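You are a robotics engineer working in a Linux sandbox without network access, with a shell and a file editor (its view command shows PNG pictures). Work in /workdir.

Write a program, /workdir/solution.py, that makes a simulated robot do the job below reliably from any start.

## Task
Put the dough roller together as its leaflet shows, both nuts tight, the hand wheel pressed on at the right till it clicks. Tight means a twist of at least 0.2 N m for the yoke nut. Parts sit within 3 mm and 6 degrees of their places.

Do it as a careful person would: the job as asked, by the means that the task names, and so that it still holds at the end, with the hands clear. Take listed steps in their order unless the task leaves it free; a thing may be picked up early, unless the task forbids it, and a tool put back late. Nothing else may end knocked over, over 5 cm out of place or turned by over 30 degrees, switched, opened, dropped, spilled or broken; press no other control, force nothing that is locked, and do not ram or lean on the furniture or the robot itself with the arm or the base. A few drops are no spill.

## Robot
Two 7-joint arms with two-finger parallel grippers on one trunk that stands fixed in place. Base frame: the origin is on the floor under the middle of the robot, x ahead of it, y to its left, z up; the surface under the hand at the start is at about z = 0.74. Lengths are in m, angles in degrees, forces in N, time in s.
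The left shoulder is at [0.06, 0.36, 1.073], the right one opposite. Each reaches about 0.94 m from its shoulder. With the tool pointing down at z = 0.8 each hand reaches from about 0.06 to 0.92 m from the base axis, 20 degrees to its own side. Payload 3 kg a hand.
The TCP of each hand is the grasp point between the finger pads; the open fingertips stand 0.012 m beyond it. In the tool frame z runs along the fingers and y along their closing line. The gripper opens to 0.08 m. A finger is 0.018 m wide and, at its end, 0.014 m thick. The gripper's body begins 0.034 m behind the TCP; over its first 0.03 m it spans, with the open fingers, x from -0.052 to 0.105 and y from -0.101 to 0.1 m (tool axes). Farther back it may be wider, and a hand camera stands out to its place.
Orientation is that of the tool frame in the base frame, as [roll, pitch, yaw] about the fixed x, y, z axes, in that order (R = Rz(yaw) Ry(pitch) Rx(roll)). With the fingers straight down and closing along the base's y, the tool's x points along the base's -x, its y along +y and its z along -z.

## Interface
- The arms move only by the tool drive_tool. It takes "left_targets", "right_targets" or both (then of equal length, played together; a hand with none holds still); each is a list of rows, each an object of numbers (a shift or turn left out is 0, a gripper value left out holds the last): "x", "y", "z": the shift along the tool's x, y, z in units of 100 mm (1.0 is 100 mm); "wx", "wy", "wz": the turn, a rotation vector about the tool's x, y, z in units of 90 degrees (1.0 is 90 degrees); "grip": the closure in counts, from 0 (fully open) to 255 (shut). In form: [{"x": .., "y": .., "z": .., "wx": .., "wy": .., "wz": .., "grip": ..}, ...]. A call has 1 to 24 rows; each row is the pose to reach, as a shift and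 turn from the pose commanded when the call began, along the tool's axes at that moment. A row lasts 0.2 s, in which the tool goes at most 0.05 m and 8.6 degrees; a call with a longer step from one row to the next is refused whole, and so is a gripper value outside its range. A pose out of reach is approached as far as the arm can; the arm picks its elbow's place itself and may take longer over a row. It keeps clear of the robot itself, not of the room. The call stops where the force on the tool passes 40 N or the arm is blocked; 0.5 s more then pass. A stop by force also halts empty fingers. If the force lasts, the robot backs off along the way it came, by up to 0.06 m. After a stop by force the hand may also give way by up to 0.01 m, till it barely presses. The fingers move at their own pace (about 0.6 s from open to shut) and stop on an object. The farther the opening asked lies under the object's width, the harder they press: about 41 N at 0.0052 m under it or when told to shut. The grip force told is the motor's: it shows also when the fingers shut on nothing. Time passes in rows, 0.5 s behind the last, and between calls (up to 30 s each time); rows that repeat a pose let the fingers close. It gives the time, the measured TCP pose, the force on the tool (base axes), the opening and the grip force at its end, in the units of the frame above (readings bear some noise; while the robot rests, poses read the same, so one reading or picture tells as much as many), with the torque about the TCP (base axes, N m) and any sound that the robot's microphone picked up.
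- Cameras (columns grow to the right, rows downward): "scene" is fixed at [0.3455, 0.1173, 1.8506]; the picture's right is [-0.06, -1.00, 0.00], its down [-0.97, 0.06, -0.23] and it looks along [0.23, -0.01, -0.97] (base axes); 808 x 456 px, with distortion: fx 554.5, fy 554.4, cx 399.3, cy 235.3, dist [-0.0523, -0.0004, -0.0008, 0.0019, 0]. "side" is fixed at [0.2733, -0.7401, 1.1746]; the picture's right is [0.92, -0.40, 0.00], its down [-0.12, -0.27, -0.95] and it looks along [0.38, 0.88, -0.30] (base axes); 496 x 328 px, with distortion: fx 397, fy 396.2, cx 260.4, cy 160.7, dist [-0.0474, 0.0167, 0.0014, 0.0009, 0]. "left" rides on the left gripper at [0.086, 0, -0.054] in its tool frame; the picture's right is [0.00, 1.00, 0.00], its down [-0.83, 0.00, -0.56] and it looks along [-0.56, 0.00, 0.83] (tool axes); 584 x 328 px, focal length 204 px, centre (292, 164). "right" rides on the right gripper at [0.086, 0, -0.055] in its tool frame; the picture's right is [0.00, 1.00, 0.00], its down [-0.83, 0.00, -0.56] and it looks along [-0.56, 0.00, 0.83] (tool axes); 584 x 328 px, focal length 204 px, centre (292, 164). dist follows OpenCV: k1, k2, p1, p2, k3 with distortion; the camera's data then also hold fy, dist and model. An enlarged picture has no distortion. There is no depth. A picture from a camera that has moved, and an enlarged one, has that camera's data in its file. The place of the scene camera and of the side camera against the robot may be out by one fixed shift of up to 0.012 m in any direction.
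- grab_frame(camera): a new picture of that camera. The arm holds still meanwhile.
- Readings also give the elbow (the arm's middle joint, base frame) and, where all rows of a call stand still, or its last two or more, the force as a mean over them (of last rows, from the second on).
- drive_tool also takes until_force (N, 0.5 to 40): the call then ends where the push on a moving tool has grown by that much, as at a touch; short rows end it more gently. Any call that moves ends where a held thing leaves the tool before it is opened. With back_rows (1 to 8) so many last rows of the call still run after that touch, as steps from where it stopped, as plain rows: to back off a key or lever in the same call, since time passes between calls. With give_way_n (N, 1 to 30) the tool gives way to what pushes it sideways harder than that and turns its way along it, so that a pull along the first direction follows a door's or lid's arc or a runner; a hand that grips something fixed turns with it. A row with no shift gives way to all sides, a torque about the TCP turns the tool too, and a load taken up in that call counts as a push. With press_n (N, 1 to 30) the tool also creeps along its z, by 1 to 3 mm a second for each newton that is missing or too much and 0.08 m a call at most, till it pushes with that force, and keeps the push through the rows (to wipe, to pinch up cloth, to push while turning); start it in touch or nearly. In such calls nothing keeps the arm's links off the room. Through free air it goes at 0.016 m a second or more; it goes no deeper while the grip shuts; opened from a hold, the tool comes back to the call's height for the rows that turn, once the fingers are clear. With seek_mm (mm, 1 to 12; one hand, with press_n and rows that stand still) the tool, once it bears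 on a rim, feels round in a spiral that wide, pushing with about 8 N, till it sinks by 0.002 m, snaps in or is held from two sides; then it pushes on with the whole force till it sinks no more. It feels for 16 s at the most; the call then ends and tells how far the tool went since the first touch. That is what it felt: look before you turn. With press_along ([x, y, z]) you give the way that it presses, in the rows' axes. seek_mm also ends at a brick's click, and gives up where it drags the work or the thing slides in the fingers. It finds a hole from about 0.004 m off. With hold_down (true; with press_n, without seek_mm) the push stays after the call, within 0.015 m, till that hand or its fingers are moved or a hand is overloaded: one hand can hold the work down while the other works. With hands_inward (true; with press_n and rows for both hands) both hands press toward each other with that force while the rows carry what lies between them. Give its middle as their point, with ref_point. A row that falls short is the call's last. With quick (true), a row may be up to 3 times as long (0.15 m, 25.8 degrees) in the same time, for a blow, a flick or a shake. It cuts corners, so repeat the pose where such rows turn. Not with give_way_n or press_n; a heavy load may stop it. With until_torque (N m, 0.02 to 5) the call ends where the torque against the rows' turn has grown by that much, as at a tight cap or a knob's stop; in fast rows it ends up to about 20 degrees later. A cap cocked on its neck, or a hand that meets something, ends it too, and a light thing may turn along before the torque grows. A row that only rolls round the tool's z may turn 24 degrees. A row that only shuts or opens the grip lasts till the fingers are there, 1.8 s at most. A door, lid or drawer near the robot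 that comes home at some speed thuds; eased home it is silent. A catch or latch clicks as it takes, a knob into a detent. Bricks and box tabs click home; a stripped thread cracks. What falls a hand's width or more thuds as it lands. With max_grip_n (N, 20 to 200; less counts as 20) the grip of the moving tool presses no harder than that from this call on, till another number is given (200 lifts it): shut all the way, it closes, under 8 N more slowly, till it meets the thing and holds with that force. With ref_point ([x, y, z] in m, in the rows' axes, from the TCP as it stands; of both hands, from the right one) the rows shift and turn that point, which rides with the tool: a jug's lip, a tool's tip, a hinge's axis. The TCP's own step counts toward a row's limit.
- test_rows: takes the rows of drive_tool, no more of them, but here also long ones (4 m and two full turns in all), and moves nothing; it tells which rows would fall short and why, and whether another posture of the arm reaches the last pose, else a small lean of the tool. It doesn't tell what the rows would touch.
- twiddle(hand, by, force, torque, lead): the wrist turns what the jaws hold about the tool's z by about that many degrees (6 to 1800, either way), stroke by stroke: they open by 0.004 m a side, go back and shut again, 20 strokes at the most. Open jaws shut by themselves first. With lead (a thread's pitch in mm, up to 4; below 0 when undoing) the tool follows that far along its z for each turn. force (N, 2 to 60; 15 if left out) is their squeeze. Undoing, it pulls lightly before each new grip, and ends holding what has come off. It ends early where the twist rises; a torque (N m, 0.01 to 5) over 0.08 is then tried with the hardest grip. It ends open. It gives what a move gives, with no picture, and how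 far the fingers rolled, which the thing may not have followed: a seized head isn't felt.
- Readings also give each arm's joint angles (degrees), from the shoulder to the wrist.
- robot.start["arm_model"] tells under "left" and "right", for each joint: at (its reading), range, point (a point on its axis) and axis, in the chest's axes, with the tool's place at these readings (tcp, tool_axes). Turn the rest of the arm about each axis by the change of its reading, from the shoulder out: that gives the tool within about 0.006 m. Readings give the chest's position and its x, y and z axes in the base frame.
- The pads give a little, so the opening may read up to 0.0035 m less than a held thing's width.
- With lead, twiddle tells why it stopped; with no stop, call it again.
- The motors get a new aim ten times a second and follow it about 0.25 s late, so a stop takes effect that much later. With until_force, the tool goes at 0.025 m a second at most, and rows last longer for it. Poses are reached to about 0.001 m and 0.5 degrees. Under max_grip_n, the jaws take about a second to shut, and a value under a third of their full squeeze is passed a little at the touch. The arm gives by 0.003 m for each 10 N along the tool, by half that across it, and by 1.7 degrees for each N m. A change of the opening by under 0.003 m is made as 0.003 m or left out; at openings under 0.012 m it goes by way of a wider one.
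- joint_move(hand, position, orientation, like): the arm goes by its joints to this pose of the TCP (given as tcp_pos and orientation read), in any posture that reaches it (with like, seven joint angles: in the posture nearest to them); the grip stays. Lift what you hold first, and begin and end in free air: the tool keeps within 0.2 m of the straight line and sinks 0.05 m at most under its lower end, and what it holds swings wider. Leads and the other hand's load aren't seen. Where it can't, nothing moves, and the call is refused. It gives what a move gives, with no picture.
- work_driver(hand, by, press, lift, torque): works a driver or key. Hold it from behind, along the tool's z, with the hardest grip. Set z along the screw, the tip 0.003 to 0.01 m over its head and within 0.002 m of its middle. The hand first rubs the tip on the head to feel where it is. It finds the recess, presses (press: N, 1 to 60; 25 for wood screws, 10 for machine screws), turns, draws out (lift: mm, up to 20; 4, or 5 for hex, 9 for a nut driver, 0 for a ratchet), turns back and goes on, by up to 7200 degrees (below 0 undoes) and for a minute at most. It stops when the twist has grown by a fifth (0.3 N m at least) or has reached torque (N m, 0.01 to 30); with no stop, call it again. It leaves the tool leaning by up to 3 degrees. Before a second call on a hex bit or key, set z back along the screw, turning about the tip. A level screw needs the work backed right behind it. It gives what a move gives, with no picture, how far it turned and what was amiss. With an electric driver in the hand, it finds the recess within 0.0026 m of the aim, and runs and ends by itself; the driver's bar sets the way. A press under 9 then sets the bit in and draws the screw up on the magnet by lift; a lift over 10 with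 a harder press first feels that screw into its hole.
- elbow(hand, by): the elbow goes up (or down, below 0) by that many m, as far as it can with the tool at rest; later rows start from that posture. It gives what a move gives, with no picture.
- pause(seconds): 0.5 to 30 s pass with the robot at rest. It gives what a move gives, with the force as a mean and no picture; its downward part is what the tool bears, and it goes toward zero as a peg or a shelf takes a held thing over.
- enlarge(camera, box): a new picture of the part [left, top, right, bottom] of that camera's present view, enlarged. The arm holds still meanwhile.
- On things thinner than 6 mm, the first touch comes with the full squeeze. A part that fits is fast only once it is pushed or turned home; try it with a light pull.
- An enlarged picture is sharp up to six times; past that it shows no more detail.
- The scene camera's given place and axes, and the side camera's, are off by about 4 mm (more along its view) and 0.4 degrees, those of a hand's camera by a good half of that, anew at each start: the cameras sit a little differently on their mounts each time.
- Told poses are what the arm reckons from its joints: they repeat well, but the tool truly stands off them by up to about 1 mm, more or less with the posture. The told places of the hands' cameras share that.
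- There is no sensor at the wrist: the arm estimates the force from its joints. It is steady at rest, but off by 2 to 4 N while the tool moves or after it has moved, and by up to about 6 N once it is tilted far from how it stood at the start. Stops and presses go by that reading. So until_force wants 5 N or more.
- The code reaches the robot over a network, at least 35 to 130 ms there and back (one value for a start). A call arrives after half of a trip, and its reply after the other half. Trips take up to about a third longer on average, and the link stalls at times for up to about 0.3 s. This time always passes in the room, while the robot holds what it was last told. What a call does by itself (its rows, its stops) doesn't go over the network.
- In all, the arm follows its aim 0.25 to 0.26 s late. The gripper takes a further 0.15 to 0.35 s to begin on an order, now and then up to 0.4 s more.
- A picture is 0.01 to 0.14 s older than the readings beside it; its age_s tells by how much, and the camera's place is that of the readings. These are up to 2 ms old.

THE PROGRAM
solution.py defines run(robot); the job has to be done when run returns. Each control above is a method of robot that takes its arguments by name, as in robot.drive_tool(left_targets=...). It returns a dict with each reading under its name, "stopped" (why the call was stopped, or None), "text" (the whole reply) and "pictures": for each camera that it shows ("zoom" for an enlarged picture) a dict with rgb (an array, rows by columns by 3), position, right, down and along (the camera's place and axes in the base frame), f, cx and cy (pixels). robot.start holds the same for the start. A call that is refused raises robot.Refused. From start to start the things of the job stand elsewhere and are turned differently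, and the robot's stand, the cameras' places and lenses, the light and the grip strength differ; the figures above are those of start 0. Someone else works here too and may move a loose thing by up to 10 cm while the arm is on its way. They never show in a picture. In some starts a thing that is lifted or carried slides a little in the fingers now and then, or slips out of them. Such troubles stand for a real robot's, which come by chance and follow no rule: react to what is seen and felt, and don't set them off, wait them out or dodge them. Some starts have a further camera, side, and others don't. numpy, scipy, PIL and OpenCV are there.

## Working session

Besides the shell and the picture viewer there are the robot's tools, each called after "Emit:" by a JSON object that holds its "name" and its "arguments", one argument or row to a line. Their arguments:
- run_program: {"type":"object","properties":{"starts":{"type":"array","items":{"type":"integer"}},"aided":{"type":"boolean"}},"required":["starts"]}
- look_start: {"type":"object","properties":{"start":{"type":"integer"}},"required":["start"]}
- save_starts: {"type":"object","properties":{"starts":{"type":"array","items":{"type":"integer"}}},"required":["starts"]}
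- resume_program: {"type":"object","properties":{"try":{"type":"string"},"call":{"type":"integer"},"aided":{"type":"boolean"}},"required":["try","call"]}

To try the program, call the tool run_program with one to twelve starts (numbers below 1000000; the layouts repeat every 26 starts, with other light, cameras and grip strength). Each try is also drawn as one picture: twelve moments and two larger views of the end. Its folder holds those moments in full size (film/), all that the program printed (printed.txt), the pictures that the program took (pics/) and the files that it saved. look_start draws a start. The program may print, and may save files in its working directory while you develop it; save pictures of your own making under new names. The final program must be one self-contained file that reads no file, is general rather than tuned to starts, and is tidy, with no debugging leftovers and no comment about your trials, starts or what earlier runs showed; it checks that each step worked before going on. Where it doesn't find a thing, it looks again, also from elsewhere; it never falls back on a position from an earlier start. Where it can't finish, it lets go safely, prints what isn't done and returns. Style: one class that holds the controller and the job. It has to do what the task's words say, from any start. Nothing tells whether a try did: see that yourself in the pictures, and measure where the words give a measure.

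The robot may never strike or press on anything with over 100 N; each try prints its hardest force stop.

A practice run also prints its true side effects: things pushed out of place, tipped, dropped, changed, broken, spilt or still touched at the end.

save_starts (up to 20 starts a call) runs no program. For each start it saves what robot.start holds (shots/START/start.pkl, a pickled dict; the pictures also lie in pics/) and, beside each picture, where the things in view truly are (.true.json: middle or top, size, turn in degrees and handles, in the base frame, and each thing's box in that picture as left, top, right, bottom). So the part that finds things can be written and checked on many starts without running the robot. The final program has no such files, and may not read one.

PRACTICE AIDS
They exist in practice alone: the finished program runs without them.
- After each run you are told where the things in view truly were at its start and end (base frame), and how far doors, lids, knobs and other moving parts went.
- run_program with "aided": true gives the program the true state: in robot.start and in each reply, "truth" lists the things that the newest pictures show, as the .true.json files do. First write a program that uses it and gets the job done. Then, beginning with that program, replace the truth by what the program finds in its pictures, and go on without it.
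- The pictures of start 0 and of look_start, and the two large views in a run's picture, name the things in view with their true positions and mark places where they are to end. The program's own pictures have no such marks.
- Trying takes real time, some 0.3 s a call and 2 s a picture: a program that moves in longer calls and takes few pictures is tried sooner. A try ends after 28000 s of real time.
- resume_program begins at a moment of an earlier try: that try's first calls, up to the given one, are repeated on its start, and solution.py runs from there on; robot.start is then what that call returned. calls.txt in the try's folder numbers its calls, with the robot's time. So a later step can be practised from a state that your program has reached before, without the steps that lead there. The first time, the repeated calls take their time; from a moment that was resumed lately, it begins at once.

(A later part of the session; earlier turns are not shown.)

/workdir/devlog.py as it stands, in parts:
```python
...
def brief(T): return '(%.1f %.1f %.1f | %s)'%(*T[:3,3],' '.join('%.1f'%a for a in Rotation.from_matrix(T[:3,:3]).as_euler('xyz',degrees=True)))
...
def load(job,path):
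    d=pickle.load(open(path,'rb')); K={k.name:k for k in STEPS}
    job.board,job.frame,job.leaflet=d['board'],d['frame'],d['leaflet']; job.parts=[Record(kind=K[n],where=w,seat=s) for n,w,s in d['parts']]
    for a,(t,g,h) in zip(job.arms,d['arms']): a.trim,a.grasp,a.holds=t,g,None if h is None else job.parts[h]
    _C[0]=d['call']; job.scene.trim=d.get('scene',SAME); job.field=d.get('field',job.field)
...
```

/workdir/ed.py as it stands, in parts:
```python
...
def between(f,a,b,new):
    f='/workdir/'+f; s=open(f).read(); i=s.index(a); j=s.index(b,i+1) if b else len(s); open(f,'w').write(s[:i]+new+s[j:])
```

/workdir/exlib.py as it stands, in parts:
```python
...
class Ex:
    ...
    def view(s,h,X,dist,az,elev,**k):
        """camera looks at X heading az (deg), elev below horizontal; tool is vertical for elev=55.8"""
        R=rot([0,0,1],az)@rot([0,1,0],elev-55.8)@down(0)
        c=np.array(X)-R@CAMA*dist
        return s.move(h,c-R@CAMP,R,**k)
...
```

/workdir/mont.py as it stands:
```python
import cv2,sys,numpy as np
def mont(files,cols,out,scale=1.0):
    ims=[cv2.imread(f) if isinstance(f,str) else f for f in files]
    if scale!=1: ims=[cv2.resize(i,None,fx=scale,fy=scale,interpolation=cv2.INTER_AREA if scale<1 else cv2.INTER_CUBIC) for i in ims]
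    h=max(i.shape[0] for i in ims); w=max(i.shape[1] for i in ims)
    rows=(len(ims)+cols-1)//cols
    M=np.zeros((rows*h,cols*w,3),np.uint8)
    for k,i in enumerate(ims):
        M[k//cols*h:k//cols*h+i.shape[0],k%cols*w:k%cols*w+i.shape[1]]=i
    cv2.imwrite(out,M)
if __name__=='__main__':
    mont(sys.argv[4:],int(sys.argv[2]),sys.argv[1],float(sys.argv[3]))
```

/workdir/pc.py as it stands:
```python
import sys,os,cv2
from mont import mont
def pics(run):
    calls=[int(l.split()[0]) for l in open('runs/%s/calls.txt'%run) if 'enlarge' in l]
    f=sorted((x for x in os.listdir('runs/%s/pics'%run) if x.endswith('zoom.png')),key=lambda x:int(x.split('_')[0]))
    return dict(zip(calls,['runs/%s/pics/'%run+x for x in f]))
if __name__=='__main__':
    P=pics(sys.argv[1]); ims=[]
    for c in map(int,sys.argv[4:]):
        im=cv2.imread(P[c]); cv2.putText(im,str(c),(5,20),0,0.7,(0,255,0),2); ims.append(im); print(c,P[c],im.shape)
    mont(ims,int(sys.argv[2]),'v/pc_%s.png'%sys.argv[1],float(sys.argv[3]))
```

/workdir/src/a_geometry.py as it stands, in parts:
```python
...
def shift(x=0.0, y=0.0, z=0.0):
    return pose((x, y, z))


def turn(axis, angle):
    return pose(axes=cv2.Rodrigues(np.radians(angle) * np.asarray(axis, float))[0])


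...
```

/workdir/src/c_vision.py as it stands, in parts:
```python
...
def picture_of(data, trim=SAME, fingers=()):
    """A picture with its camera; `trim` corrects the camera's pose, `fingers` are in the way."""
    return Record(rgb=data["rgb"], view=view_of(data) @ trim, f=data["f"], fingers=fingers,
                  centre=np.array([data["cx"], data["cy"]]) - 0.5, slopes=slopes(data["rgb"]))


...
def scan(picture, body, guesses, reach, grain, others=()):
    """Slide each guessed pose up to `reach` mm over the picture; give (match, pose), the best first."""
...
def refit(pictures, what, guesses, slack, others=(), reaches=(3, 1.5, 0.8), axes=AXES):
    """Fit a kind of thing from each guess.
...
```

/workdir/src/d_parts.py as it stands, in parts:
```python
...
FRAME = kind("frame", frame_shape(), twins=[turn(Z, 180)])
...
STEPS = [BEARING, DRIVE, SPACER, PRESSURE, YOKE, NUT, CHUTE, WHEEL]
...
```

```bash
cd /workdir && export OMP_NUM_THREADS=1 && cat > t38.py <<'E'
from off import *
from pc import pics
def raw(run,c):
    f=pics(run)[c]; d=json.load(open(f[:-4]+'.json')); d['rgb']=cv2.imread(f)[...,::-1].copy(); return picture_of(d)
def seated(F,n=6): return [(k.shape,F@s) for k in STEPS[:5] for s in k.seats]
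def frame_in(p,guesses):
    best=[]
    for g in guesses:
        m=scan(p,FRAME.shape,[g@turn(Z,y) for y in range(-8,9,2)],25,1.5)[0][1]
        best+= [refit([p],FRAME,[x],(4,2,0.1,3),seated(x),(6,4,2,1,0.8)) for x in (g,m)]
    return max(best,key=lambda s:s.evidence)
if __name__=='__main__':
    run=sys.argv[1]; A,B=[shift(float(a),float(b),755)@turn(Z,float(c)) for a,b,c in (sys.argv[2].split(','),sys.argv[3].split(','))]
    for c in map(int,sys.argv[4:]):
        p=raw(run,c); s=frame_in(p,[A,B,between(A,B,.5) if 'between' in globals() else A]); print(c,'%.2f/%.0f'%(s.share,s.evidence),brief(s.where),'cam',p.view[:3,3].round(),p.view[:3,2])
E
python3 - <<'E'
from pc import pics
print(list(pics('044_start41'))[90:140]); print(list(pics('044_start57'))[100:150])
E
python3 t38.py 044_start41 600,-4,-38 618,-11,-34 299 320 323 408 425 428 441 445 451 455 461;python3 t38.py 044_start57 475,420,-90 467,415,-96 287 309 312 398 415 418 432
```

```text
[408, 416, 424, 425, 427, 428, 441, 445, 451, 455, 460, 461, 462, 463, 464, 465, 466, 467, 468, 469, 470, 471, 472, 473, 474, 475, 476, 477, 478, 479, 480, 481, 482, 483, 487, 488, 489, 490, 491, 492, 493, 494, 495, 496, 497, 500, 501, 502, 503, 504]
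[398, 406, 414, 415, 417, 418, 431, 432, 433, 434, 435, 436, 437, 438, 439, 440, 441, 442, 443, 444, 445, 446, 447, 448, 449, 450, 451, 452, 453, 454, 462, 463, 464, 465, 466, 467, 468, 469, 470, 471, 472, 476, 477, 478, 479, 480, 481, 482, 483, 484]
299 0.62/140 (599.5 -4.7 754.0 | 0.0 0.0 -38.7) cam [598.  -1. 971.] [ 0.35 -0.28 -0.9 ]
320 0.47/162 (598.0 -3.4 752.6 | 0.0 -0.0 -38.9) cam [535. 144. 963.] [ 0.11 -0.55 -0.83]
323 0.49/175 (598.3 -3.4 752.8 | 0.0 -0.0 -38.8) cam [536. 146. 960.] [ 0.11 -0.55 -0.82]
408 0.60/232 (599.7 -5.2 753.2 | -0.0 0.0 -38.7) cam [ 468.   59. 1014.] [ 0.57  0.   -0.82]
425 0.50/165 (599.2 -1.0 753.2 | -0.0 -0.1 -38.9) cam [735.  22. 961.] [-0.42 -0.37 -0.83]
428 0.50/167 (599.2 -1.0 753.4 | -0.0 -0.1 -38.9) cam [738.  24. 958.] [-0.43 -0.38 -0.82]
441 0.55/90 (619.1 -11.5 753.4 | -0.0 0.0 -34.0) cam [ 587.  -61. 1007.] [ 0.54  0.17 -0.82]
445 0.57/98 (618.1 -11.8 753.6 | 0.0 0.0 -34.2) cam [ 548.  -33. 1064.] [ 0.56 -0.   -0.83]
451 0.51/110 (617.8 -7.5 753.5 | 0.0 -0.0 -34.1) cam [ 759.   56. 1065.] [-0.4  -0.39 -0.83]
455 0.66/87 (616.7 -10.2 752.6 | 0.0 0.0 -34.1) cam [ 591.  105. 1034.] [ 0.36 -0.63 -0.69]
461 0.57/210 (614.9 -11.3 758.8 | -0.1 0.0 -33.7) cam [ 871.    7. 1796.] [-0.32  0.04 -0.95]
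287 0.57/221 (474.5 418.9 751.4 | -0.0 0.0 -90.1) cam [476. 559. 980.] [ 0.   -0.33 -0.94]
309 0.54/226 (474.6 418.2 751.3 | 0.0 -0.0 -90.0) cam [442. 559. 962.] [ 0.36 -0.43 -0.83]
312 0.56/225 (474.7 418.2 751.3 | -0.0 -0.0 -90.0) cam [441. 560. 959.] [ 0.36 -0.44 -0.82]
398 0.65/112 (477.7 420.1 752.2 | 0.0 -0.0 -90.2) cam [ 463.  416. 1014.] [ 0.21  0.52 -0.82]
415 0.55/167 (475.9 420.5 751.7 | 0.0 -0.0 -90.3) cam [514. 393. 994.] [-0.06 -0.17 -0.98]
418 0.57/171 (475.9 420.6 751.6 | 0.0 -0.0 -90.3) cam [514. 393. 992.] [-0.06 -0.17 -0.98]
432 0.66/223 (464.3 416.8 751.8 | 0.0 0.1 -96.4) cam [ 604.  249. 1820.] [-0.26  0.12 -0.96]
```

```bash
cd /workdir && cat > probe.py <<'E'
def run(robot):
    s=robot.start
    print(s.get('stopped'))
    print('\n'.join(l for l in s['text'].split('\n') if not l.startswith('chest')))
E
cp probe.py solution.py; cat src/e_space.py
```

```text
# ----------------------------------------------------------------------------------- free space

MAP_SIZE = 1400
# Margins that may be kept round things, and what it costs to keep no more than each.
MARGINS = (1, 2, 4, 7)
CROWDING = np.array([3.0, 1.0, 0.3, 0.0])
# Balls that enclose the wrist's joint and the forearm: how far to the right and how far back.
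BALL_RADIUS, BALL_GRID = 58, 5
BALLS = np.array([(-15, 0), (20, 0), (55, 0), (90, 0), (80, 70), (45, 140), (0, 210)])


def widened(heights, radius):
    return cv2.dilate(heights, cv2.getStructuringElement(cv2.MORPH_ELLIPSE, (2 * radius + 1,) * 2))


def height_map(middle, level, bodies):
    """Heights on a 1 mm grid, once for each margin that is kept round things.

    `domes` tells, on a coarser grid, how low the middle of one of the wrist's balls may come.
    """
    origin = np.round(middle[:2]) - MAP_SIZE / 2
    heights = np.full((MAP_SIZE, MAP_SIZE), level, np.float32)
    for box in sorted((box for body in bodies for box in solids(*body)), key=lambda box: box[:, 2].max()):
        paint(heights, box[:, :2] - origin, box[:, 2].max())
    maps = [widened(heights, margin) for margin in MARGINS]
    coarse = maps[1][2::BALL_GRID, 2::BALL_GRID]
    domes = np.max([widened(coarse, ring) + np.sqrt(BALL_RADIUS ** 2 - (BALL_GRID * (ring - 0.5)) ** 2)
                    for ring in range(1, 13)], axis=0)
    return Record(origin=origin, heights=np.reshape(maps, (len(maps), -1)), domes=domes, targets={})


def clearances(ground, points):
    """For each margin and each point, how far the point is above what stands under it."""
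    columns, rows = (np.clip(points[:, k] + (0.5 - ground.origin[k]), 0, MAP_SIZE - 1).astype(int) for k in (0, 1))
    return points[:, 2] - ground.heights.take(rows * MAP_SIZE + columns, axis=1)


def headroom(ground, points):
    """The least clearance of the points, for each margin."""
    return clearances(ground, points).min(1)


def crowding(ground, points, spare=0.0):
    """The cost of having points there, and by how much of `spare` they are best raised."""
    lifts = excess(1.1, headroom(ground, points))
    costs = np.where(lifts <= spare, CROWDING + lifts / 8, np.inf)
    return costs.min(), lifts[costs.argmin()]


def skin(boxes, spacing):
    """Points all over the faces of boxes."""
    points = []
    for low, high in boxes:
        ticks = [np.linspace(a, b, int(np.ceil((b - a) / spacing)) + 1) for a, b in zip(low, high)]
        grid = np.stack(np.meshgrid(*ticks), -1).reshape(-1, 3)
        points.append(grid[((grid == low) | (grid == high)).any(1)])
    return np.vstack(points)


PALM_SKIN = skin(PALM.boxes + np.array([[-1.0], [1.0]]), 6.5)
FINGER_SKIN = skin(finger_shape(0).boxes[:4], 3.5)
HAND_CORNERS = np.vstack([corners(box) for box in (*PALM.boxes, *finger_shape(20).boxes)])


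def hand_points(*widths):
    """Points all over the hand in the tool frame, with the fingers at each of these openings."""
    fingers = np.vstack([FINGER_SKIN - Y * width / 2 for width in widths])
    return np.vstack([PALM_SKIN, fingers, fingers * (1, -1, 1)])


def lowest(tools):
    """The height of the hand's lowest corner at tool poses."""
    return (tools[..., 2, :3] @ HAND_CORNERS.T).min(-1) + tools[..., 2, 3]


def backed_off(tool, distance):
    """The tool raised as steeply as it can be with something between its fingers."""
    return pose(unit(Z - tool[:3, 1] * tool[2, 1]) * distance) @ tool


def hand_way(tool, width, room):
    """Points that the hand sweeps as it comes to a pose, opened by `room`, and closes."""
    points = hand_points(width, width + room)
    distances = (0, 25) if abs(tool[2, 1]) > 0.03 else (0,)
    return np.vstack([apply(backed_off(tool, distance), points) for distance in distances])


def varied(moves):
    """Pass over moves that are much like an earlier one."""
    passed = []
    for move in islice(moves, 400):
        tool = move.goal @ move.grasp
        if not any(other.arm is move.arm and gap(other.grasp, move.grasp)[1] < 14
                   and np.less(gap(other.goal @ other.grasp, tool), (50, 25)).all() for other in passed):
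            passed.append(move)
            yield move


def thinned(poses, count):
    """At most so many of the poses, evenly spread."""
    return [poses[index] for index in np.unique(np.linspace(0, len(poses) - 1, count).round().astype(int))]


def ranked(costs, surcharge, limit=4000):
    """Yield (total, index, details) by rising total; surcharges are worked out only as needed."""
    queue = []
    for index in np.argsort(costs)[:limit]:
        while queue and queue[0][0] <= costs[index]:
            yield heappop(queue)
        extra, details = surcharge(index)
        if np.isfinite(extra):
            heappush(queue, (costs[index] + extra, index, details))
    yield from sorted(queue)


# ----------------------------------------------------------------------------------------- arms

def tool_of(reading, name):
    return pose(np.array(reading[name + "_tcp_pos"]) * 1000,
                Rotation.from_euler("xyz", reading[name + "_orientation"], degrees=True).as_matrix())


def camera_of(start, name):
    """A camera's lens and its pose on what it is mounted on; `trim` corrects that pose."""
    data = start["pictures"][name]
    carrier = SAME if name == "scene" else tool_of(start, name)
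    return Record(name=name, mount=inv(carrier) @ view_of(data), trim=SAME, f=data["f"],
                  centre=np.array([data["cx"], data["cy"]]), barrel=data.get("dist", [0])[0],
                  size=np.array(data["rgb"].shape[1::-1]))


def arm_of(start, name):
    """An arm's camera, its links and joints, its resting places, and what it holds by which grasp."""
    model = start["arm_model"][name]
    points = np.array(model["point"]) * 1000
    side = 1 if name == "left" else -1
    hand = np.array(model["tcp"]) * 1000 - points[5]
    drop = hand @ model["tool_axes"][2]
    shoulder = points[0] + np.array(start["chest position"]) * 1000
    perches = [pose(shoulder + Z * 100) @ turn(Z, -side * angle) @ shift(275) @ DOWN for angle in range(-12, 73, 12)]
    kink = np.tan(np.arccos(abs(unit(points[5] - points[3]) @ model["axis"][4])))
    return Record(**vars(camera_of(start, name)), shoulder=shoulder, perches=perches, home=perches[0],
                  upper=norm(points[3] - points[0]), fore=norm(points[5] - points[3]),
                  kink=kink, drop=drop, crank=np.sqrt(hand @ hand - drop ** 2),
                  joints=list(zip(points, model["axis"], model["at"])),
                  twists=np.sort(side * np.array(model["range"][6])),
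                  aim=tool_of(start, name), holds=None, grasp=None, width=0.0)


def hand_motion(arm, angles):
    """How the hand moves from where the arm's model has it when the joints go to these angles."""
    result = SAME
    for (point, axis, told), angle in zip(arm.joints, angles):
        result = result @ pose(point) @ turn(axis, angle - told) @ pose(-point)
    return result


def elbow_up(arm, angles):
    """The joint angles that leave the hand where it is with the elbow on top."""
    back = inv(hand_motion(arm, angles))
    return least_squares(lambda trial: np.r_[step_of(back @ hand_motion(arm, trial)), trial[2]], angles).x


def shade(arm, tool, eye, points):
    """The share of the points that an arm with its tool upright hides from the eye."""
    wrist = tool[:3, 3] + Z * 260
    limbs = np.array([wrist - Z * 200, wrist - Z * 100, wrist, (wrist + arm.shoulder + Z * 330) / 2])
    return (norm(np.cross(limbs[:, None] - eye, unit(points - eye)), axis=2) < 115).any(0).mean()


def posture(arm, tools):
    """How the arm stands at tool poses with its elbow up, and where the balls of its wrist are."""
    along = tools[..., :3, 2]
    hub = tools[..., :3, 3] - arm.drop * along - arm.shoulder
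    roll_axis = unit(hub + Z * 200)
    for _ in range(5):
        outward = unit(roll_axis - along * dot(roll_axis, along)[..., None])
        wrist = hub - arm.crank * outward
        stretch = np.sqrt(dot(wrist, wrist))[..., None]
        way = wrist / stretch
        near = (arm.upper ** 2 - arm.fore ** 2 + stretch ** 2) / (2 * stretch)
        elbow = near * way + np.sqrt(excess(arm.upper ** 2, near ** 2)) * unit(Z - way * way[..., 2:])
        forearm, hinge = unit(wrist - elbow), unit(np.cross(Z, wrist))
        roll_axis = unit(forearm + arm.kink * np.cross(hinge, forearm))
    across = np.cross(outward, along)
    twist = np.degrees(np.arctan2(dot(outward, tools[..., :3, 1]), -dot(outward, tools[..., :3, 0])))
    middle = arm.twists.mean()
    balls = (wrist + arm.shoulder)[..., None, :] + BALLS @ np.stack([-across, -forearm], -2)
    return Record(stretch=stretch[..., 0], bend=np.degrees(np.arctan2(dot(roll_axis, outward), dot(roll_axis, along))),
                  roll=np.degrees(np.arccos(dot(across, hinge))), twist=middle + wrap(-twist - middle), balls=balls)


def wrist_room(ground, balls):
    """How far wrist and forearm are above what stands under them."""
    cells = (np.clip(balls[..., :2] - ground.origin, 0, MAP_SIZE - 1) / BALL_GRID).astype(int)
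    return (balls[..., 2] - ground.domes[cells[..., 1], cells[..., 0]]).min(-1)


def strain(arm, tools, ground):
    """How awkward tool poses are for an arm while the other is at home; infinite where it cannot take them."""
    stance = posture(arm, tools)
    stretch, room = stance.stretch, wrist_room(ground, stance.balls)
    spare = np.minimum(stance.twist - arm.twists[0], arm.twists[1] - stance.twist)
    reach, other = stance.balls[..., 0, :2] - arm.shoulder[:2], arm.home[:2, 3] * (1, -1) - arm.shoulder[:2]
    offset = other - reach * np.minimum(reach @ other / dot(reach, reach), 1)[..., None]
    apart = np.sqrt(dot(offset, offset))
    cost = (excess(stretch, 660) ** 2 / 800 + excess(270, stretch) / 20 + excess(45, spare) / 15
            + excess(23, stance.bend) / 7 + excess(stance.roll, 70) / 25 + excess(20, room) / 6
            + excess(330, apart) / 20 + (1 + tools[..., 2, 2]) * 4)
    reached = ((stretch > 220) & (stretch < arm.upper + arm.fore - 9) & (spare > 8) & (stance.bend > 7)
               & (stance.roll < 130) & (apart > 200) & (room > 2) & (tools[..., 2, 2] < -0.4))
    return np.where(reached, cost, np.inf)


def yaw_and_lean(tool):
    """Split the tool's attitude into a turn about the vertical and a lean in the turned axes."""
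    lean = unit(np.cross(-Z, tool[:3, 2])) * np.degrees(np.arccos(np.clip(-tool[2, 2], -1, 1)))
    yaw = heading(-(turn(lean, -1.0) @ tool)[:2, 0])
    return yaw, turn(Z, -yaw)[:3, :3] @ lean


def sweep(arm, start, goal):
    """Poses from over the start to over the goal, round the shoulder and the wrist's stop."""
    (yaw0, lean0), (yaw1, lean1) = yaw_and_lean(start), yaw_and_lean(goal)
    swing = wrap(heading(goal[:3, 3] - arm.shoulder) - heading(start[:3, 3] - arm.shoulder))
    expected = swing + posture(arm, goal).twist - posture(arm, start).twist
    yaw1 = yaw0 + expected + wrap(yaw1 - yaw0 - expected)
    first, last = start[:3, 3], goal[:3, 3]
    radii = [norm((end - arm.shoulder)[:2]) for end in (first, last)]
    count = int(max(norm(last - first) / 30, abs(yaw1 - yaw0) / 7.5, norm(lean1 - lean0) / 6)) + 1
    poses = []
    for share in np.linspace(0, 1, count + 1):
        place = first + share * (last - first)
        out = (place - arm.shoulder)[:2]
        place[:2] += out * excess(min(340, np.interp(share, (0, 1), radii)) / norm(out), 1)
        attitude = turn(Z, yaw0 + share * (yaw1 - yaw0)) @ turn(lean0 + share * (lean1 - lean0), 1.0) @ DOWN
        poses.append(pose(place, attitude[:3, :3]))
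    return poses


def route(arm, start, goal, ground, points, height=20):
    """A way to the goal on which the points (tool frame) stay this high over everything."""
    poses = sweep(arm, start, goal)
    rooms = np.minimum([headroom(ground, apply(tool, points))[-1] for tool in poses],
                       wrist_room(ground, posture(arm, np.array(poses)).balls))
    lifts = maximum_filter1d(excess(height, rooms), 3)
    lifts = np.minimum(np.maximum.accumulate(lifts), np.maximum.accumulate(lifts[::-1])[::-1])
    return [*(shift(z=lift) @ tool for lift, tool in zip(lifts, poses)), goal]


def in_steps(start, poses, stride, swivel=8.0):
    """Fill in poses so that no step is longer than a row may be."""
    steps = []
    for goal in poses:
        move = step_of(inv(start) @ goal)
        count = int(np.ceil(max(norm(move[:3]) / stride, norm(move[3:]) / swivel) - 1e-3))
        steps += [start @ motion(move * (k + 1) / count) for k in range(count)]
        start = goal
    return steps


def rows_for(start, poses):
    """Rows for the robot's controls; turns carry on past half a revolution."""
    rows, last = [], np.zeros(3)
    for goal in poses:
        step = step_of(inv(start) @ goal)
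        last = min((step[3:] + unit(step[3:]) * more for more in (0, -360, 360)), key=lambda way: norm(way - last))
        rows.append(dict(zip(("x", "y", "z", "wx", "wy", "wz"), map(float, (*step[:3] / 100, *last / 90)))))
    return rows
```

Emit:
{"name": "resume_program", "arguments": {
  "try": "044_start41",
  "call": 432
}}

```text
start 41: the program ran to its end; ended at 680 s after 0 calls; force stops 0; side effects: sheeter nut1 is still touched; picture: runs/045_start41/film.png
truly, at the start (base frame, m): roller frame middle [0.6, -0.004, 0.818], turned -38.0 degrees; drive roller middle [0.885, 0.085, 0.772], turned -45.0 degrees; pressure roller middle [0.842, 0.141, 0.772], turned -45.0 degrees; bronze bearing middle [0.749, 0.119, 0.763], turned -139.0 degrees; blue spacer middle [0.594, 0.191, 0.77], turned -163.0 degrees; roller yoke middle [0.431, -0.014, 0.758], turned -117.0 degrees; dough chute middle [0.745, 0.262, 0.759], turned 28.0 degrees; bronze bearing middle [0.658, 0.119, 0.763], turned -163.0 degrees; blue spacer middle [0.525, 0.122, 0.77], turned 140.0 degrees; roller yoke middle [0.387, -0.086, 0.758], turned -103.0 degrees; dough chute middle [0.327, -0.13, 0.759], turned 138.0 degrees; yoke nut middle [0.523, -0.11, 0.759], turned 66.0 degrees; yoke nut middle [0.428, -0.187, 0.759], turned -135.0 degrees; hand wheel middle [0.438, -0.334, 0.792], turned 135.0 degrees; roast peanut dish middle [0.702, -0.362, 1.389], turned -135.0 degrees; dough roller board middle [0.612, -0.018, 0.755], turned -135.0 degrees
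truly, at the end (base frame, m): roller frame middle [0.6, -0.004, 0.818], turned -38.0 degrees; drive roller middle [0.607, -0.01, 0.818], turned 51.0 degrees; pressure roller middle [0.6, -0.003, 0.855], turned 52.0 degrees; bronze bearing middle [0.542, 0.043, 0.808], turned 142.0 degrees; blue spacer middle [0.541, 0.043, 0.837], turned 141.0 degrees; roller yoke middle [0.659, -0.05, 0.869], turned -39.0 degrees; dough chute middle [0.745, 0.262, 0.759], turned 28.0 degrees; bronze bearing middle [0.659, -0.05, 0.808], turned -38.0 degrees; blue spacer middle [0.659, -0.05, 0.837], turned 142.0 degrees; roller yoke middle [0.542, 0.043, 0.869], turned -38.0 degrees; dough chute middle [0.327, -0.13, 0.759], turned 138.0 degrees; yoke nut middle [0.553, 0.058, 0.882], turned 17.0 degrees; yoke nut middle [0.671, -0.035, 0.888], turned -171.0 degrees; hand wheel middle [0.438, -0.334, 0.792], turned 135.0 degrees; dough roller board middle [0.612, -0.018, 0.755], turned -135.0 degrees; dough roller leaflet middle [0.844, -0.206, 0.873], turned -131.0 degrees
None
time: 679.6
left_tcp_pos: [0.6693, -0.0362, 0.8913]
left_orientation: [-179.9, 0.5, -159.7]
left_wrist_force: [1.4, -8.5, -0.3]
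left_torque: [0.02, 0.01, 0.01]
left_width: 0.0264
left_grasp_force: 31.1
left_joint angles: [49.8, 45.1, -22.0, 81.6, 18.2, 56.4, 43.9]
left_elbow: [0.2629, 0.1681, 1.242]
right_tcp_pos: [0.3288, -0.4173, 1.1726]
right_orientation: [-180.0, 0.2, 168.2]
right_wrist_force: [1.7, 1.7, 0.6]
right_torque: [-0.1, 0.33, 0.05]
right_width: 0.0801
right_grasp_force: 0.1
right_joint angles: [3.7, -54.2, -10.5, 147.6, -8.6, 86.1, 9.9]
right_elbow: [-0.148, -0.3882, 1.3241]
left joints allow a turn about the tool's z of: [280.0, -90.0]
```

```bash
cd /workdir && cat > probe.py <<'E'
def run(robot):
    s=robot.start
    print(s.get('stopped'))
    print('\n'.join(l for l in s['text'].split('\n') if not l.startswith(('chest','right'))))
E
cp probe.py solution.py
```

```text
(no output)
```

Emit:
{"name": "resume_program", "arguments": {
  "try": "044_start41",
  "call": 433
}}

```text
start 41: the program ran to its end; ended at 686 s after 0 calls; force stops 0; side effects: sheeter nut1 is still touched; picture: runs/046_start41/film.png
truly, at the start (base frame, m): roller frame middle [0.6, -0.004, 0.818], turned -38.0 degrees; drive roller middle [0.885, 0.085, 0.772], turned -45.0 degrees; pressure roller middle [0.842, 0.141, 0.772], turned -45.0 degrees; bronze bearing middle [0.749, 0.119, 0.763], turned -139.0 degrees; blue spacer middle [0.594, 0.191, 0.77], turned -163.0 degrees; roller yoke middle [0.431, -0.014, 0.758], turned -117.0 degrees; dough chute middle [0.745, 0.262, 0.759], turned 28.0 degrees; bronze bearing middle [0.658, 0.119, 0.763], turned -163.0 degrees; blue spacer middle [0.525, 0.122, 0.77], turned 140.0 degrees; roller yoke middle [0.387, -0.086, 0.758], turned -103.0 degrees; dough chute middle [0.327, -0.13, 0.759], turned 138.0 degrees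; yoke nut middle [0.523, -0.11, 0.759], turned 66.0 degrees; yoke nut middle [0.428, -0.187, 0.759], turned -135.0 degrees; hand wheel middle [0.438, -0.334, 0.792], turned 135.0 degrees; roast peanut dish middle [0.702, -0.362, 1.389], turned -135.0 degrees; dough roller board middle [0.612, -0.018, 0.755], turned -135.0 degrees
truly, at the end (base frame, m): roller frame middle [0.6, -0.004, 0.818], turned -38.0 degrees; drive roller middle [0.607, -0.01, 0.818], turned 51.0 degrees; pressure roller middle [0.6, -0.003, 0.855], turned 52.0 degrees; bronze bearing middle [0.542, 0.043, 0.808], turned 142.0 degrees; blue spacer middle [0.541, 0.043, 0.837], turned 141.0 degrees; roller yoke middle [0.659, -0.05, 0.869], turned -39.0 degrees; dough chute middle [0.745, 0.262, 0.759], turned 28.0 degrees; bronze bearing middle [0.659, -0.05, 0.808], turned -38.0 degrees; blue spacer middle [0.659, -0.05, 0.837], turned 142.0 degrees; roller yoke middle [0.542, 0.043, 0.869], turned -38.0 degrees; dough chute middle [0.327, -0.13, 0.759], turned 138.0 degrees; yoke nut middle [0.554, 0.058, 0.882], turned 17.0 degrees; yoke nut middle [0.671, -0.035, 0.887], turned -4.0 degrees; hand wheel middle [0.438, -0.334, 0.792], turned 135.0 degrees; dough roller board middle [0.612, -0.018, 0.755], turned -135.0 degrees; dough roller leaflet middle [0.844, -0.206, 0.873], turned -131.0 degrees
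None
time: 685.6
left_tcp_pos: [0.6721, -0.0355, 0.8907]
left_orientation: [180.0, 0.4, 8.2]
left_wrist_force: [2.5, -3.0, -0.9]
left_torque: [-0.1, -0.15, 0.03]
left_width: 0.0262
left_grasp_force: 31.1
left_joint angles: [23.6, 44.3, 12.2, 80.4, -9.8, 56.7, -134.0]
left_elbow: [0.3079, 0.2331, 1.243]
left joints allow a turn about the tool's z of: [90.0, -280.0]
```

Emit:
{"name": "resume_program", "arguments": {
  "try": "044_start41",
  "call": 436
}}

```text
start 41: the program ran to its end; ended at 690 s after 0 calls; force stops 0; side effects: none; picture: runs/047_start41/film.png
truly, at the start (base frame, m): roller frame middle [0.6, -0.004, 0.818], turned -38.0 degrees; drive roller middle [0.885, 0.085, 0.772], turned -45.0 degrees; pressure roller middle [0.842, 0.141, 0.772], turned -45.0 degrees; bronze bearing middle [0.749, 0.119, 0.763], turned -139.0 degrees; blue spacer middle [0.594, 0.191, 0.77], turned -163.0 degrees; roller yoke middle [0.431, -0.014, 0.758], turned -117.0 degrees; dough chute middle [0.745, 0.262, 0.759], turned 28.0 degrees; bronze bearing middle [0.658, 0.119, 0.763], turned -163.0 degrees; blue spacer middle [0.525, 0.122, 0.77], turned 140.0 degrees; roller yoke middle [0.387, -0.086, 0.758], turned -103.0 degrees; dough chute middle [0.327, -0.13, 0.759], turned 138.0 degrees; yoke nut middle [0.523, -0.11, 0.759], turned 66.0 degrees; yoke nut middle [0.428, -0.187, 0.759], turned -135.0 degrees; hand wheel middle [0.438, -0.334, 0.792], turned 135.0 degrees; roast peanut dish middle [0.702, -0.362, 1.389], turned -135.0 degrees; dough roller board middle [0.612, -0.018, 0.755], turned -135.0 degrees
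truly, at the end (base frame, m): roller frame middle [0.6, -0.004, 0.818], turned -38.0 degrees; drive roller middle [0.607, -0.01, 0.818], turned 51.0 degrees; pressure roller middle [0.6, -0.003, 0.855], turned 52.0 degrees; bronze bearing middle [0.542, 0.043, 0.808], turned 142.0 degrees; blue spacer middle [0.541, 0.043, 0.837], turned 141.0 degrees; roller yoke middle [0.659, -0.05, 0.869], turned -39.0 degrees; dough chute middle [0.745, 0.262, 0.759], turned 28.0 degrees; bronze bearing middle [0.659, -0.05, 0.808], turned -38.0 degrees; blue spacer middle [0.659, -0.05, 0.837], turned 142.0 degrees; roller yoke middle [0.542, 0.043, 0.869], turned -38.0 degrees; dough chute middle [0.327, -0.13, 0.759], turned 138.0 degrees; yoke nut middle [0.554, 0.058, 0.882], turned 17.0 degrees; yoke nut middle [0.671, -0.035, 0.887], turned -4.0 degrees; hand wheel middle [0.438, -0.334, 0.792], turned 135.0 degrees; dough roller board middle [0.612, -0.018, 0.755], turned -135.0 degrees; dough roller leaflet middle [0.844, -0.206, 0.873], turned -131.0 degrees
None
time: 689.4
left_tcp_pos: [0.672, -0.0355, 0.8907]
left_orientation: [179.9, 0.5, 8.3]
left_wrist_force: [-2.1, -0.9, -0.7]
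left_mean force: [-1.94, -0.91, -0.48]
left_torque: [-0.07, -0.14, 0.01]
left_width: 0.0403
left_grasp_force: 0.0
left_joint angles: [23.5, 44.4, 12.3, 80.3, -9.8, 56.7, -133.9]
left_elbow: [0.3079, 0.2329, 1.2429]
left joints allow a turn about the tool's z of: [90.0, -280.0]
```

Emit:
{"name": "resume_program", "arguments": {
  "try": "044_start41",
  "call": 437
}}

```text
start 41: the program ran to its end; ended at 695 s after 0 calls; force stops 0; side effects: sheeter yoke0 is still touched; sheeter nut1 is still touched; picture: runs/048_start41/film.png
truly, at the start (base frame, m): roller frame middle [0.6, -0.004, 0.818], turned -38.0 degrees; drive roller middle [0.885, 0.085, 0.772], turned -45.0 degrees; pressure roller middle [0.842, 0.141, 0.772], turned -45.0 degrees; bronze bearing middle [0.749, 0.119, 0.763], turned -139.0 degrees; blue spacer middle [0.594, 0.191, 0.77], turned -163.0 degrees; roller yoke middle [0.431, -0.014, 0.758], turned -117.0 degrees; dough chute middle [0.745, 0.262, 0.759], turned 28.0 degrees; bronze bearing middle [0.658, 0.119, 0.763], turned -163.0 degrees; blue spacer middle [0.525, 0.122, 0.77], turned 140.0 degrees; roller yoke middle [0.387, -0.086, 0.758], turned -103.0 degrees; dough chute middle [0.327, -0.13, 0.759], turned 138.0 degrees; yoke nut middle [0.523, -0.11, 0.759], turned 66.0 degrees; yoke nut middle [0.428, -0.187, 0.759], turned -135.0 degrees; hand wheel middle [0.438, -0.334, 0.792], turned 135.0 degrees; roast peanut dish middle [0.702, -0.362, 1.389], turned -135.0 degrees; dough roller board middle [0.612, -0.018, 0.755], turned -135.0 degrees
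truly, at the end (base frame, m): roller frame middle [0.612, -0.014, 0.818], turned -38.0 degrees; drive roller middle [0.619, -0.02, 0.818], turned 52.0 degrees; pressure roller middle [0.612, -0.014, 0.855], turned 52.0 degrees; bronze bearing middle [0.553, 0.032, 0.808], turned 143.0 degrees; blue spacer middle [0.553, 0.032, 0.837], turned 142.0 degrees; roller yoke middle [0.672, -0.06, 0.869], turned -38.0 degrees; dough chute middle [0.745, 0.262, 0.759], turned 28.0 degrees; bronze bearing middle [0.671, -0.06, 0.808], turned -38.0 degrees; blue spacer middle [0.672, -0.06, 0.837], turned 142.0 degrees; roller yoke middle [0.553, 0.032, 0.869], turned -38.0 degrees; dough chute middle [0.327, -0.13, 0.759], turned 138.0 degrees; yoke nut middle [0.565, 0.047, 0.882], turned 17.0 degrees; yoke nut middle [0.684, -0.044, 0.887], turned 29.0 degrees; hand wheel middle [0.438, -0.334, 0.792], turned 135.0 degrees; dough roller board middle [0.612, -0.018, 0.755], turned -135.0 degrees; dough roller leaflet middle [0.844, -0.206, 0.873], turned -131.0 degrees
None
time: 694.9
left_tcp_pos: [0.6671, -0.0406, 0.8877]
left_orientation: [-179.7, 0.5, -163.0]
left_wrist_force: [-3.6, -11.4, 1.7]
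left_torque: [-0.08, 0.07, -0.15]
left_width: 0.042
left_grasp_force: 5.5
left_joint angles: [48.5, 45.0, -19.8, 81.7, 16.7, 55.6, 41.7]
left_elbow: [0.2649, 0.1701, 1.242]
left joints allow a turn about the tool's z of: [280.0, -90.0]
```

```bash
cd /workdir && grep -n "NUT_H\|YOKE_H\|PILLAR_Z\|STUD_Z" src/b_shapes.py | head; cat > probe.py <<'E'
import numpy as np
def show(r,n): print(n,r['time'],r['left_tcp_pos'],r['left_orientation'],r['left_wrist_force'],r['left_width'],r['left_joint angles'],r['stopped'],[l for l in r['text'].split('\n') if not l.startswith(('chest','right','left','time','stop','hard'))])
def run(robot):
    show(robot.start,'start')
    for k in range(8):
        show(robot.drive_tool(left_targets=[dict(wz=-8*(j+1)/90) for j in range(3)]),k)
    for k in range(8):
        show(robot.drive_tool(left_targets=[dict(wz=8*(j+1)/90) for j in range(3)]),k)
    show(robot.drive_tool(left_targets=[dict(wz=-8*(j+1)/90) for j in range(24)]),'whole')
E
cp probe.py solution.py
```

```text
51:PIN_Y, PILLAR_Z, PIN_Z, STUD_Z = 19.2, 110.6, 122.0, 132.0
53:BEARING_H, SPACER_H, YOKE_H, NUT_H, CHUTE_H = 22.0, 36.6, 12.0, 14.0, 14.0
64:        pillar = [(i * 69, j * 12.5, 14), (i * 81, j * 26, PILLAR_Z)]
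70:        for foot, top in (((i * SLOT_X, j * PIN_Y, PILLAR_Z), STUD_Z if j > 0 else PIN_Z),
108:    box = [(-9.7, -30, -YOKE_H / 2), (9.7, 30, YOKE_H / 2)]
109:    holes = [arc((0, j * PIN_Y, k * YOKE_H / 2), 2, 3.65, spacing=0.8) for j, k in SIGNS]
116:    return shape(edges, rods=[((0, 0, -6), 2, 14.0, 12), ((0, 0, -7), 2, 13.2, NUT_H)], outlined=1)
```

Emit:
{"name": "resume_program", "arguments": {
  "try": "044_start41",
  "call": 436
}}

```text
start 41: the program ran to its end; ended at 715 s after 17 calls; force stops 0; side effects: sheeter nut1 is still touched; picture: runs/049_start41/film.png
truly, at the start (base frame, m): roller frame middle [0.6, -0.004, 0.818], turned -38.0 degrees; drive roller middle [0.885, 0.085, 0.772], turned -45.0 degrees; pressure roller middle [0.842, 0.141, 0.772], turned -45.0 degrees; bronze bearing middle [0.749, 0.119, 0.763], turned -139.0 degrees; blue spacer middle [0.594, 0.191, 0.77], turned -163.0 degrees; roller yoke middle [0.431, -0.014, 0.758], turned -117.0 degrees; dough chute middle [0.745, 0.262, 0.759], turned 28.0 degrees; bronze bearing middle [0.658, 0.119, 0.763], turned -163.0 degrees; blue spacer middle [0.525, 0.122, 0.77], turned 140.0 degrees; roller yoke middle [0.387, -0.086, 0.758], turned -103.0 degrees; dough chute middle [0.327, -0.13, 0.759], turned 138.0 degrees; yoke nut middle [0.523, -0.11, 0.759], turned 66.0 degrees; yoke nut middle [0.428, -0.187, 0.759], turned -135.0 degrees; hand wheel middle [0.438, -0.334, 0.792], turned 135.0 degrees; roast peanut dish middle [0.702, -0.362, 1.389], turned -135.0 degrees; dough roller board middle [0.612, -0.018, 0.755], turned -135.0 degrees
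truly, at the end (base frame, m): roller frame middle [0.606, -0.037, 0.818], turned -49.0 degrees; drive roller middle [0.611, -0.044, 0.818], turned 41.0 degrees; pressure roller middle [0.605, -0.037, 0.855], turned 41.0 degrees; bronze bearing middle [0.556, 0.019, 0.808], turned 131.0 degrees; blue spacer middle [0.556, 0.019, 0.837], turned 131.0 degrees; roller yoke middle [0.655, -0.093, 0.869], turned -49.0 degrees; dough chute middle [0.745, 0.262, 0.759], turned 28.0 degrees; bronze bearing middle [0.654, -0.093, 0.808], turned -49.0 degrees; blue spacer middle [0.655, -0.094, 0.837], turned 131.0 degrees; roller yoke middle [0.556, 0.019, 0.869], turned -49.0 degrees; dough chute middle [0.327, -0.13, 0.759], turned 138.0 degrees; yoke nut middle [0.571, 0.032, 0.882], turned 6.0 degrees; yoke nut middle [0.669, -0.081, 0.887], turned -4.0 degrees; hand wheel middle [0.438, -0.334, 0.792], turned 135.0 degrees; dough roller board middle [0.612, -0.018, 0.755], turned -135.0 degrees; dough roller leaflet middle [0.844, -0.206, 0.873], turned -131.0 degrees
start 689.4 [0.672, -0.0355, 0.8907] [179.9, 0.5, 8.3] [-2.1, -0.9, -0.7] 0.0403 [23.5, 44.4, 12.3, 80.3, -9.8, 56.7, -133.9] None []
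0 690.7 [0.6728, -0.0353, 0.8865] [179.9, 0.5, 32.6] [-1.3, -0.1, 0.4] 0.0403 [26.3, 44.2, 8.4, 80.6, -6.4, 55.7, -111.4] None []
1 692.0 [0.6726, -0.0358, 0.8866] [-179.5, 0.7, 56.5] [-1.6, -1.3, -0.2] 0.0403 [29.2, 44.2, 4.7, 80.1, -3.1, 56.3, -89.2] None []
2 693.3 [0.6723, -0.0352, 0.8863] [-179.3, 0.4, 80.6] [-1.6, 1.0, -0.6] 0.0403 [32.1, 44.0, 0.8, 80.4, 0.2, 56.0, -66.8] None []
3 694.5 [0.6704, -0.0312, 0.8857] [-179.1, -0.3, 104.3] [-7.4, 9.6, 1.8] 0.0411 [35.0, 43.6, -3.2, 81.1, 3.1, 56.1, -44.7] None []
4 695.9 [0.6671, -0.028, 0.8858] [-179.0, -1.4, 127.5] [-24.8, 22.6, 7.7] 0.0409 [39.2, 43.8, -8.8, 81.3, 7.9, 57.3, -24.2] None []
5 697.1 [0.6718, -0.0348, 0.8901] [-179.4, -0.2, 151.9] [-0.9, -0.6, 4.1] 0.0403 [42.2, 44.3, -12.6, 80.6, 11.3, 56.5, -1.3] None []
6 698.4 [0.6711, -0.0375, 0.8875] [-179.8, -0.4, 176.3] [-5.6, -1.3, 3.9] 0.0405 [45.3, 45.2, -16.5, 80.2, 14.3, 56.9, 21.8] None []
7 699.6 [0.6707, -0.0424, 0.8876] [-179.6, -0.5, -159.7] [-0.9, -12.9, 0.5] 0.042 [48.0, 46.1, -19.9, 79.6, 17.8, 57.3, 44.3] None []
0 701.0 [0.6719, -0.0374, 0.8876] [-179.5, -0.7, 176.5] [-1.4, -4.2, 2.3] 0.0407 [45.9, 45.6, -17.5, 79.8, 15.7, 57.4, 21.3] None []
1 702.2 [0.6728, -0.0352, 0.8872] [-179.6, -0.2, 152.5] [-0.7, -0.1, 1.9] 0.04 [42.5, 44.6, -13.0, 80.4, 11.5, 56.3, -0.8] None []
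2 703.4 [0.6727, -0.0344, 0.8858] [-179.4, 0.0, 128.4] [-0.9, 0.4, 0.0] 0.0403 [38.9, 44.2, -8.3, 80.7, 7.6, 55.9, -22.9] None []
3 704.7 [0.6732, -0.0344, 0.8859] [-179.4, -0.1, 104.1] [-0.7, 3.5, -0.6] 0.0405 [35.5, 44.2, -3.7, 80.3, 3.4, 56.1, -45.0] None []
4 706.1 [0.6776, -0.0307, 0.8858] [-179.5, 0.2, 80.9] [7.6, 5.2, -1.5] 0.0416 [31.7, 44.3, 0.8, 79.9, -0.3, 56.1, -66.7] None []
5 707.4 [0.6772, -0.0312, 0.8863] [-179.5, 0.5, 57.0] [9.9, 4.2, -1.7] 0.0414 [29.6, 44.5, 3.5, 79.6, -2.4, 56.5, -89.6] None []
6 708.6 [0.6776, -0.0311, 0.8872] [-179.7, 0.3, 33.1] [10.9, 3.7, -0.7] 0.0407 [26.3, 44.6, 8.0, 79.7, -6.5, 56.5, -111.2] None []
7 709.8 [0.6748, -0.032, 0.8883] [179.9, 0.6, 8.7] [1.9, 5.9, 3.2] 0.0394 [22.7, 44.7, 12.9, 80.1, -10.3, 56.7, -133.6] None []
whole 715.4 [0.6735, -0.035, 0.888] [-179.6, -0.6, -159.2] [0.1, 1.4, 3.0] 0.0398 [48.4, 46.0, -21.1, 80.0, 18.9, 57.4, 43.7] None []
```

```bash
cd /workdir && cat > probe.py <<'E'
def show(r,n): print(n,r['time'],r['left_tcp_pos'],r['left_orientation'],r['left_wrist_force'],r['left_width'],r['left_joint angles'],r['stopped'],[l for l in r['text'].split('\n') if not l.startswith(('chest','right','left','time','stop','hard'))])
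def run(robot):
    show(robot.start,'start')
    show(robot.drive_tool(left_targets=[dict(grip=128)]),'open')
    for k in (1,-1): show(robot.drive_tool(left_targets=[dict(wz=k*8*(j+1)/90) for j in range(2)]),k)
E
cp probe.py solution.py
```

```text
(no output)
```

Emit:
{"name": "resume_program", "arguments": {
  "try": "044_start41",
  "call": 430
}}

```text
start 41: the program ran to its end; ended at 677 s after 3 calls; force stops 0; side effects: none; picture: runs/050_start41/film.png
truly, at the start (base frame, m): roller frame middle [0.6, -0.004, 0.818], turned -38.0 degrees; drive roller middle [0.885, 0.085, 0.772], turned -45.0 degrees; pressure roller middle [0.842, 0.141, 0.772], turned -45.0 degrees; bronze bearing middle [0.749, 0.119, 0.763], turned -139.0 degrees; blue spacer middle [0.594, 0.191, 0.77], turned -163.0 degrees; roller yoke middle [0.431, -0.014, 0.758], turned -117.0 degrees; dough chute middle [0.745, 0.262, 0.759], turned 28.0 degrees; bronze bearing middle [0.658, 0.119, 0.763], turned -163.0 degrees; blue spacer middle [0.525, 0.122, 0.77], turned 140.0 degrees; roller yoke middle [0.387, -0.086, 0.758], turned -103.0 degrees; dough chute middle [0.327, -0.13, 0.759], turned 138.0 degrees; yoke nut middle [0.523, -0.11, 0.759], turned 66.0 degrees; yoke nut middle [0.428, -0.187, 0.759], turned -135.0 degrees; hand wheel middle [0.438, -0.334, 0.792], turned 135.0 degrees; roast peanut dish middle [0.702, -0.362, 1.389], turned -135.0 degrees; dough roller board middle [0.612, -0.018, 0.755], turned -135.0 degrees
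truly, at the end (base frame, m): roller frame middle [0.6, -0.004, 0.818], turned -38.0 degrees; drive roller middle [0.607, -0.01, 0.818], turned 51.0 degrees; pressure roller middle [0.6, -0.003, 0.855], turned 52.0 degrees; bronze bearing middle [0.542, 0.043, 0.808], turned 142.0 degrees; blue spacer middle [0.541, 0.043, 0.837], turned 141.0 degrees; roller yoke middle [0.659, -0.05, 0.869], turned -39.0 degrees; dough chute middle [0.745, 0.262, 0.759], turned 28.0 degrees; bronze bearing middle [0.659, -0.05, 0.808], turned -38.0 degrees; blue spacer middle [0.659, -0.051, 0.837], turned 142.0 degrees; roller yoke middle [0.542, 0.043, 0.869], turned -38.0 degrees; dough chute middle [0.327, -0.13, 0.759], turned 138.0 degrees; yoke nut middle [0.553, 0.058, 0.882], turned 17.0 degrees; yoke nut middle [0.671, -0.035, 0.888], turned -174.0 degrees; hand wheel middle [0.438, -0.334, 0.792], turned 135.0 degrees; dough roller board middle [0.612, -0.018, 0.755], turned -135.0 degrees; dough roller leaflet middle [0.844, -0.206, 0.873], turned -131.0 degrees
start 673.3 [0.672, -0.0345, 0.8966] [179.8, 0.4, 41.5] [-3.7, 1.7, 7.4] 0.0266 [27.3, 43.1, 7.1, 81.0, -5.4, 56.2, -103.0] None []
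open 675.0 [0.672, -0.0345, 0.8966] [179.8, 0.4, 41.5] [-0.9, -0.2, 0.5] 0.0396 [27.3, 43.0, 7.2, 81.1, -5.4, 56.2, -102.9] None []
1 676.0 [0.6727, -0.0336, 0.892] [179.9, 0.3, 25.5] [0.4, 0.4, -0.4] 0.0396 [24.9, 43.7, 10.2, 80.9, -8.1, 56.2, -117.7] None []
-1 677.1 [0.6728, -0.0348, 0.8918] [179.9, 0.4, 41.4] [-0.4, -0.1, 0.7] 0.0396 [26.9, 43.6, 7.7, 80.8, -5.8, 56.0, -102.8] None []
```

Emit:
{"name": "resume_program", "arguments": {
  "try": "044_start41",
  "call": 434
}}

```text
start 41: the program ran to its end; ended at 690 s after 3 calls; force stops 0; side effects: none; picture: runs/051_start41/film.png
truly, at the start (base frame, m): roller frame middle [0.6, -0.004, 0.818], turned -38.0 degrees; drive roller middle [0.885, 0.085, 0.772], turned -45.0 degrees; pressure roller middle [0.842, 0.141, 0.772], turned -45.0 degrees; bronze bearing middle [0.749, 0.119, 0.763], turned -139.0 degrees; blue spacer middle [0.594, 0.191, 0.77], turned -163.0 degrees; roller yoke middle [0.431, -0.014, 0.758], turned -117.0 degrees; dough chute middle [0.745, 0.262, 0.759], turned 28.0 degrees; bronze bearing middle [0.658, 0.119, 0.763], turned -163.0 degrees; blue spacer middle [0.525, 0.122, 0.77], turned 140.0 degrees; roller yoke middle [0.387, -0.086, 0.758], turned -103.0 degrees; dough chute middle [0.327, -0.13, 0.759], turned 138.0 degrees; yoke nut middle [0.523, -0.11, 0.759], turned 66.0 degrees; yoke nut middle [0.428, -0.187, 0.759], turned -135.0 degrees; hand wheel middle [0.438, -0.334, 0.792], turned 135.0 degrees; roast peanut dish middle [0.702, -0.362, 1.389], turned -135.0 degrees; dough roller board middle [0.612, -0.018, 0.755], turned -135.0 degrees
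truly, at the end (base frame, m): roller frame middle [0.6, -0.004, 0.818], turned -38.0 degrees; drive roller middle [0.607, -0.01, 0.818], turned 51.0 degrees; pressure roller middle [0.6, -0.003, 0.855], turned 52.0 degrees; bronze bearing middle [0.542, 0.043, 0.808], turned 142.0 degrees; blue spacer middle [0.541, 0.043, 0.837], turned 141.0 degrees; roller yoke middle [0.659, -0.05, 0.869], turned -39.0 degrees; dough chute middle [0.745, 0.262, 0.759], turned 28.0 degrees; bronze bearing middle [0.659, -0.05, 0.808], turned -38.0 degrees; blue spacer middle [0.659, -0.05, 0.837], turned 142.0 degrees; roller yoke middle [0.542, 0.043, 0.869], turned -38.0 degrees; dough chute middle [0.327, -0.13, 0.759], turned 138.0 degrees; yoke nut middle [0.554, 0.058, 0.882], turned 17.0 degrees; yoke nut middle [0.671, -0.035, 0.887], turned -4.0 degrees; hand wheel middle [0.438, -0.334, 0.792], turned 135.0 degrees; dough roller board middle [0.612, -0.018, 0.755], turned -135.0 degrees; dough roller leaflet middle [0.844, -0.206, 0.873], turned -131.0 degrees
start 686.4 [0.6721, -0.0355, 0.8907] [179.9, 0.4, 8.2] [-2.1, -0.7, 2.1] 0.0262 [23.6, 44.4, 12.2, 80.3, -9.8, 56.7, -133.9] None []
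open 687.7 [0.6723, -0.0354, 0.8894] [180.0, 0.5, 8.2] [-0.1, -0.7, -1.0] 0.0403 [23.6, 44.4, 12.2, 80.3, -9.8, 56.6, -134.0] None []
1 688.7 [0.6726, -0.0348, 0.8893] [180.0, 0.4, -7.4] [-0.8, -0.3, 0.6] 0.0403 [21.4, 44.9, 15.1, 80.2, -12.5, 57.0, -148.2] None []
-1 689.7 [0.6725, -0.0357, 0.8898] [179.9, 0.5, 8.5] [-1.4, 0.4, -2.4] 0.0403 [23.2, 44.5, 12.7, 80.3, -10.1, 56.7, -133.4] None []
```

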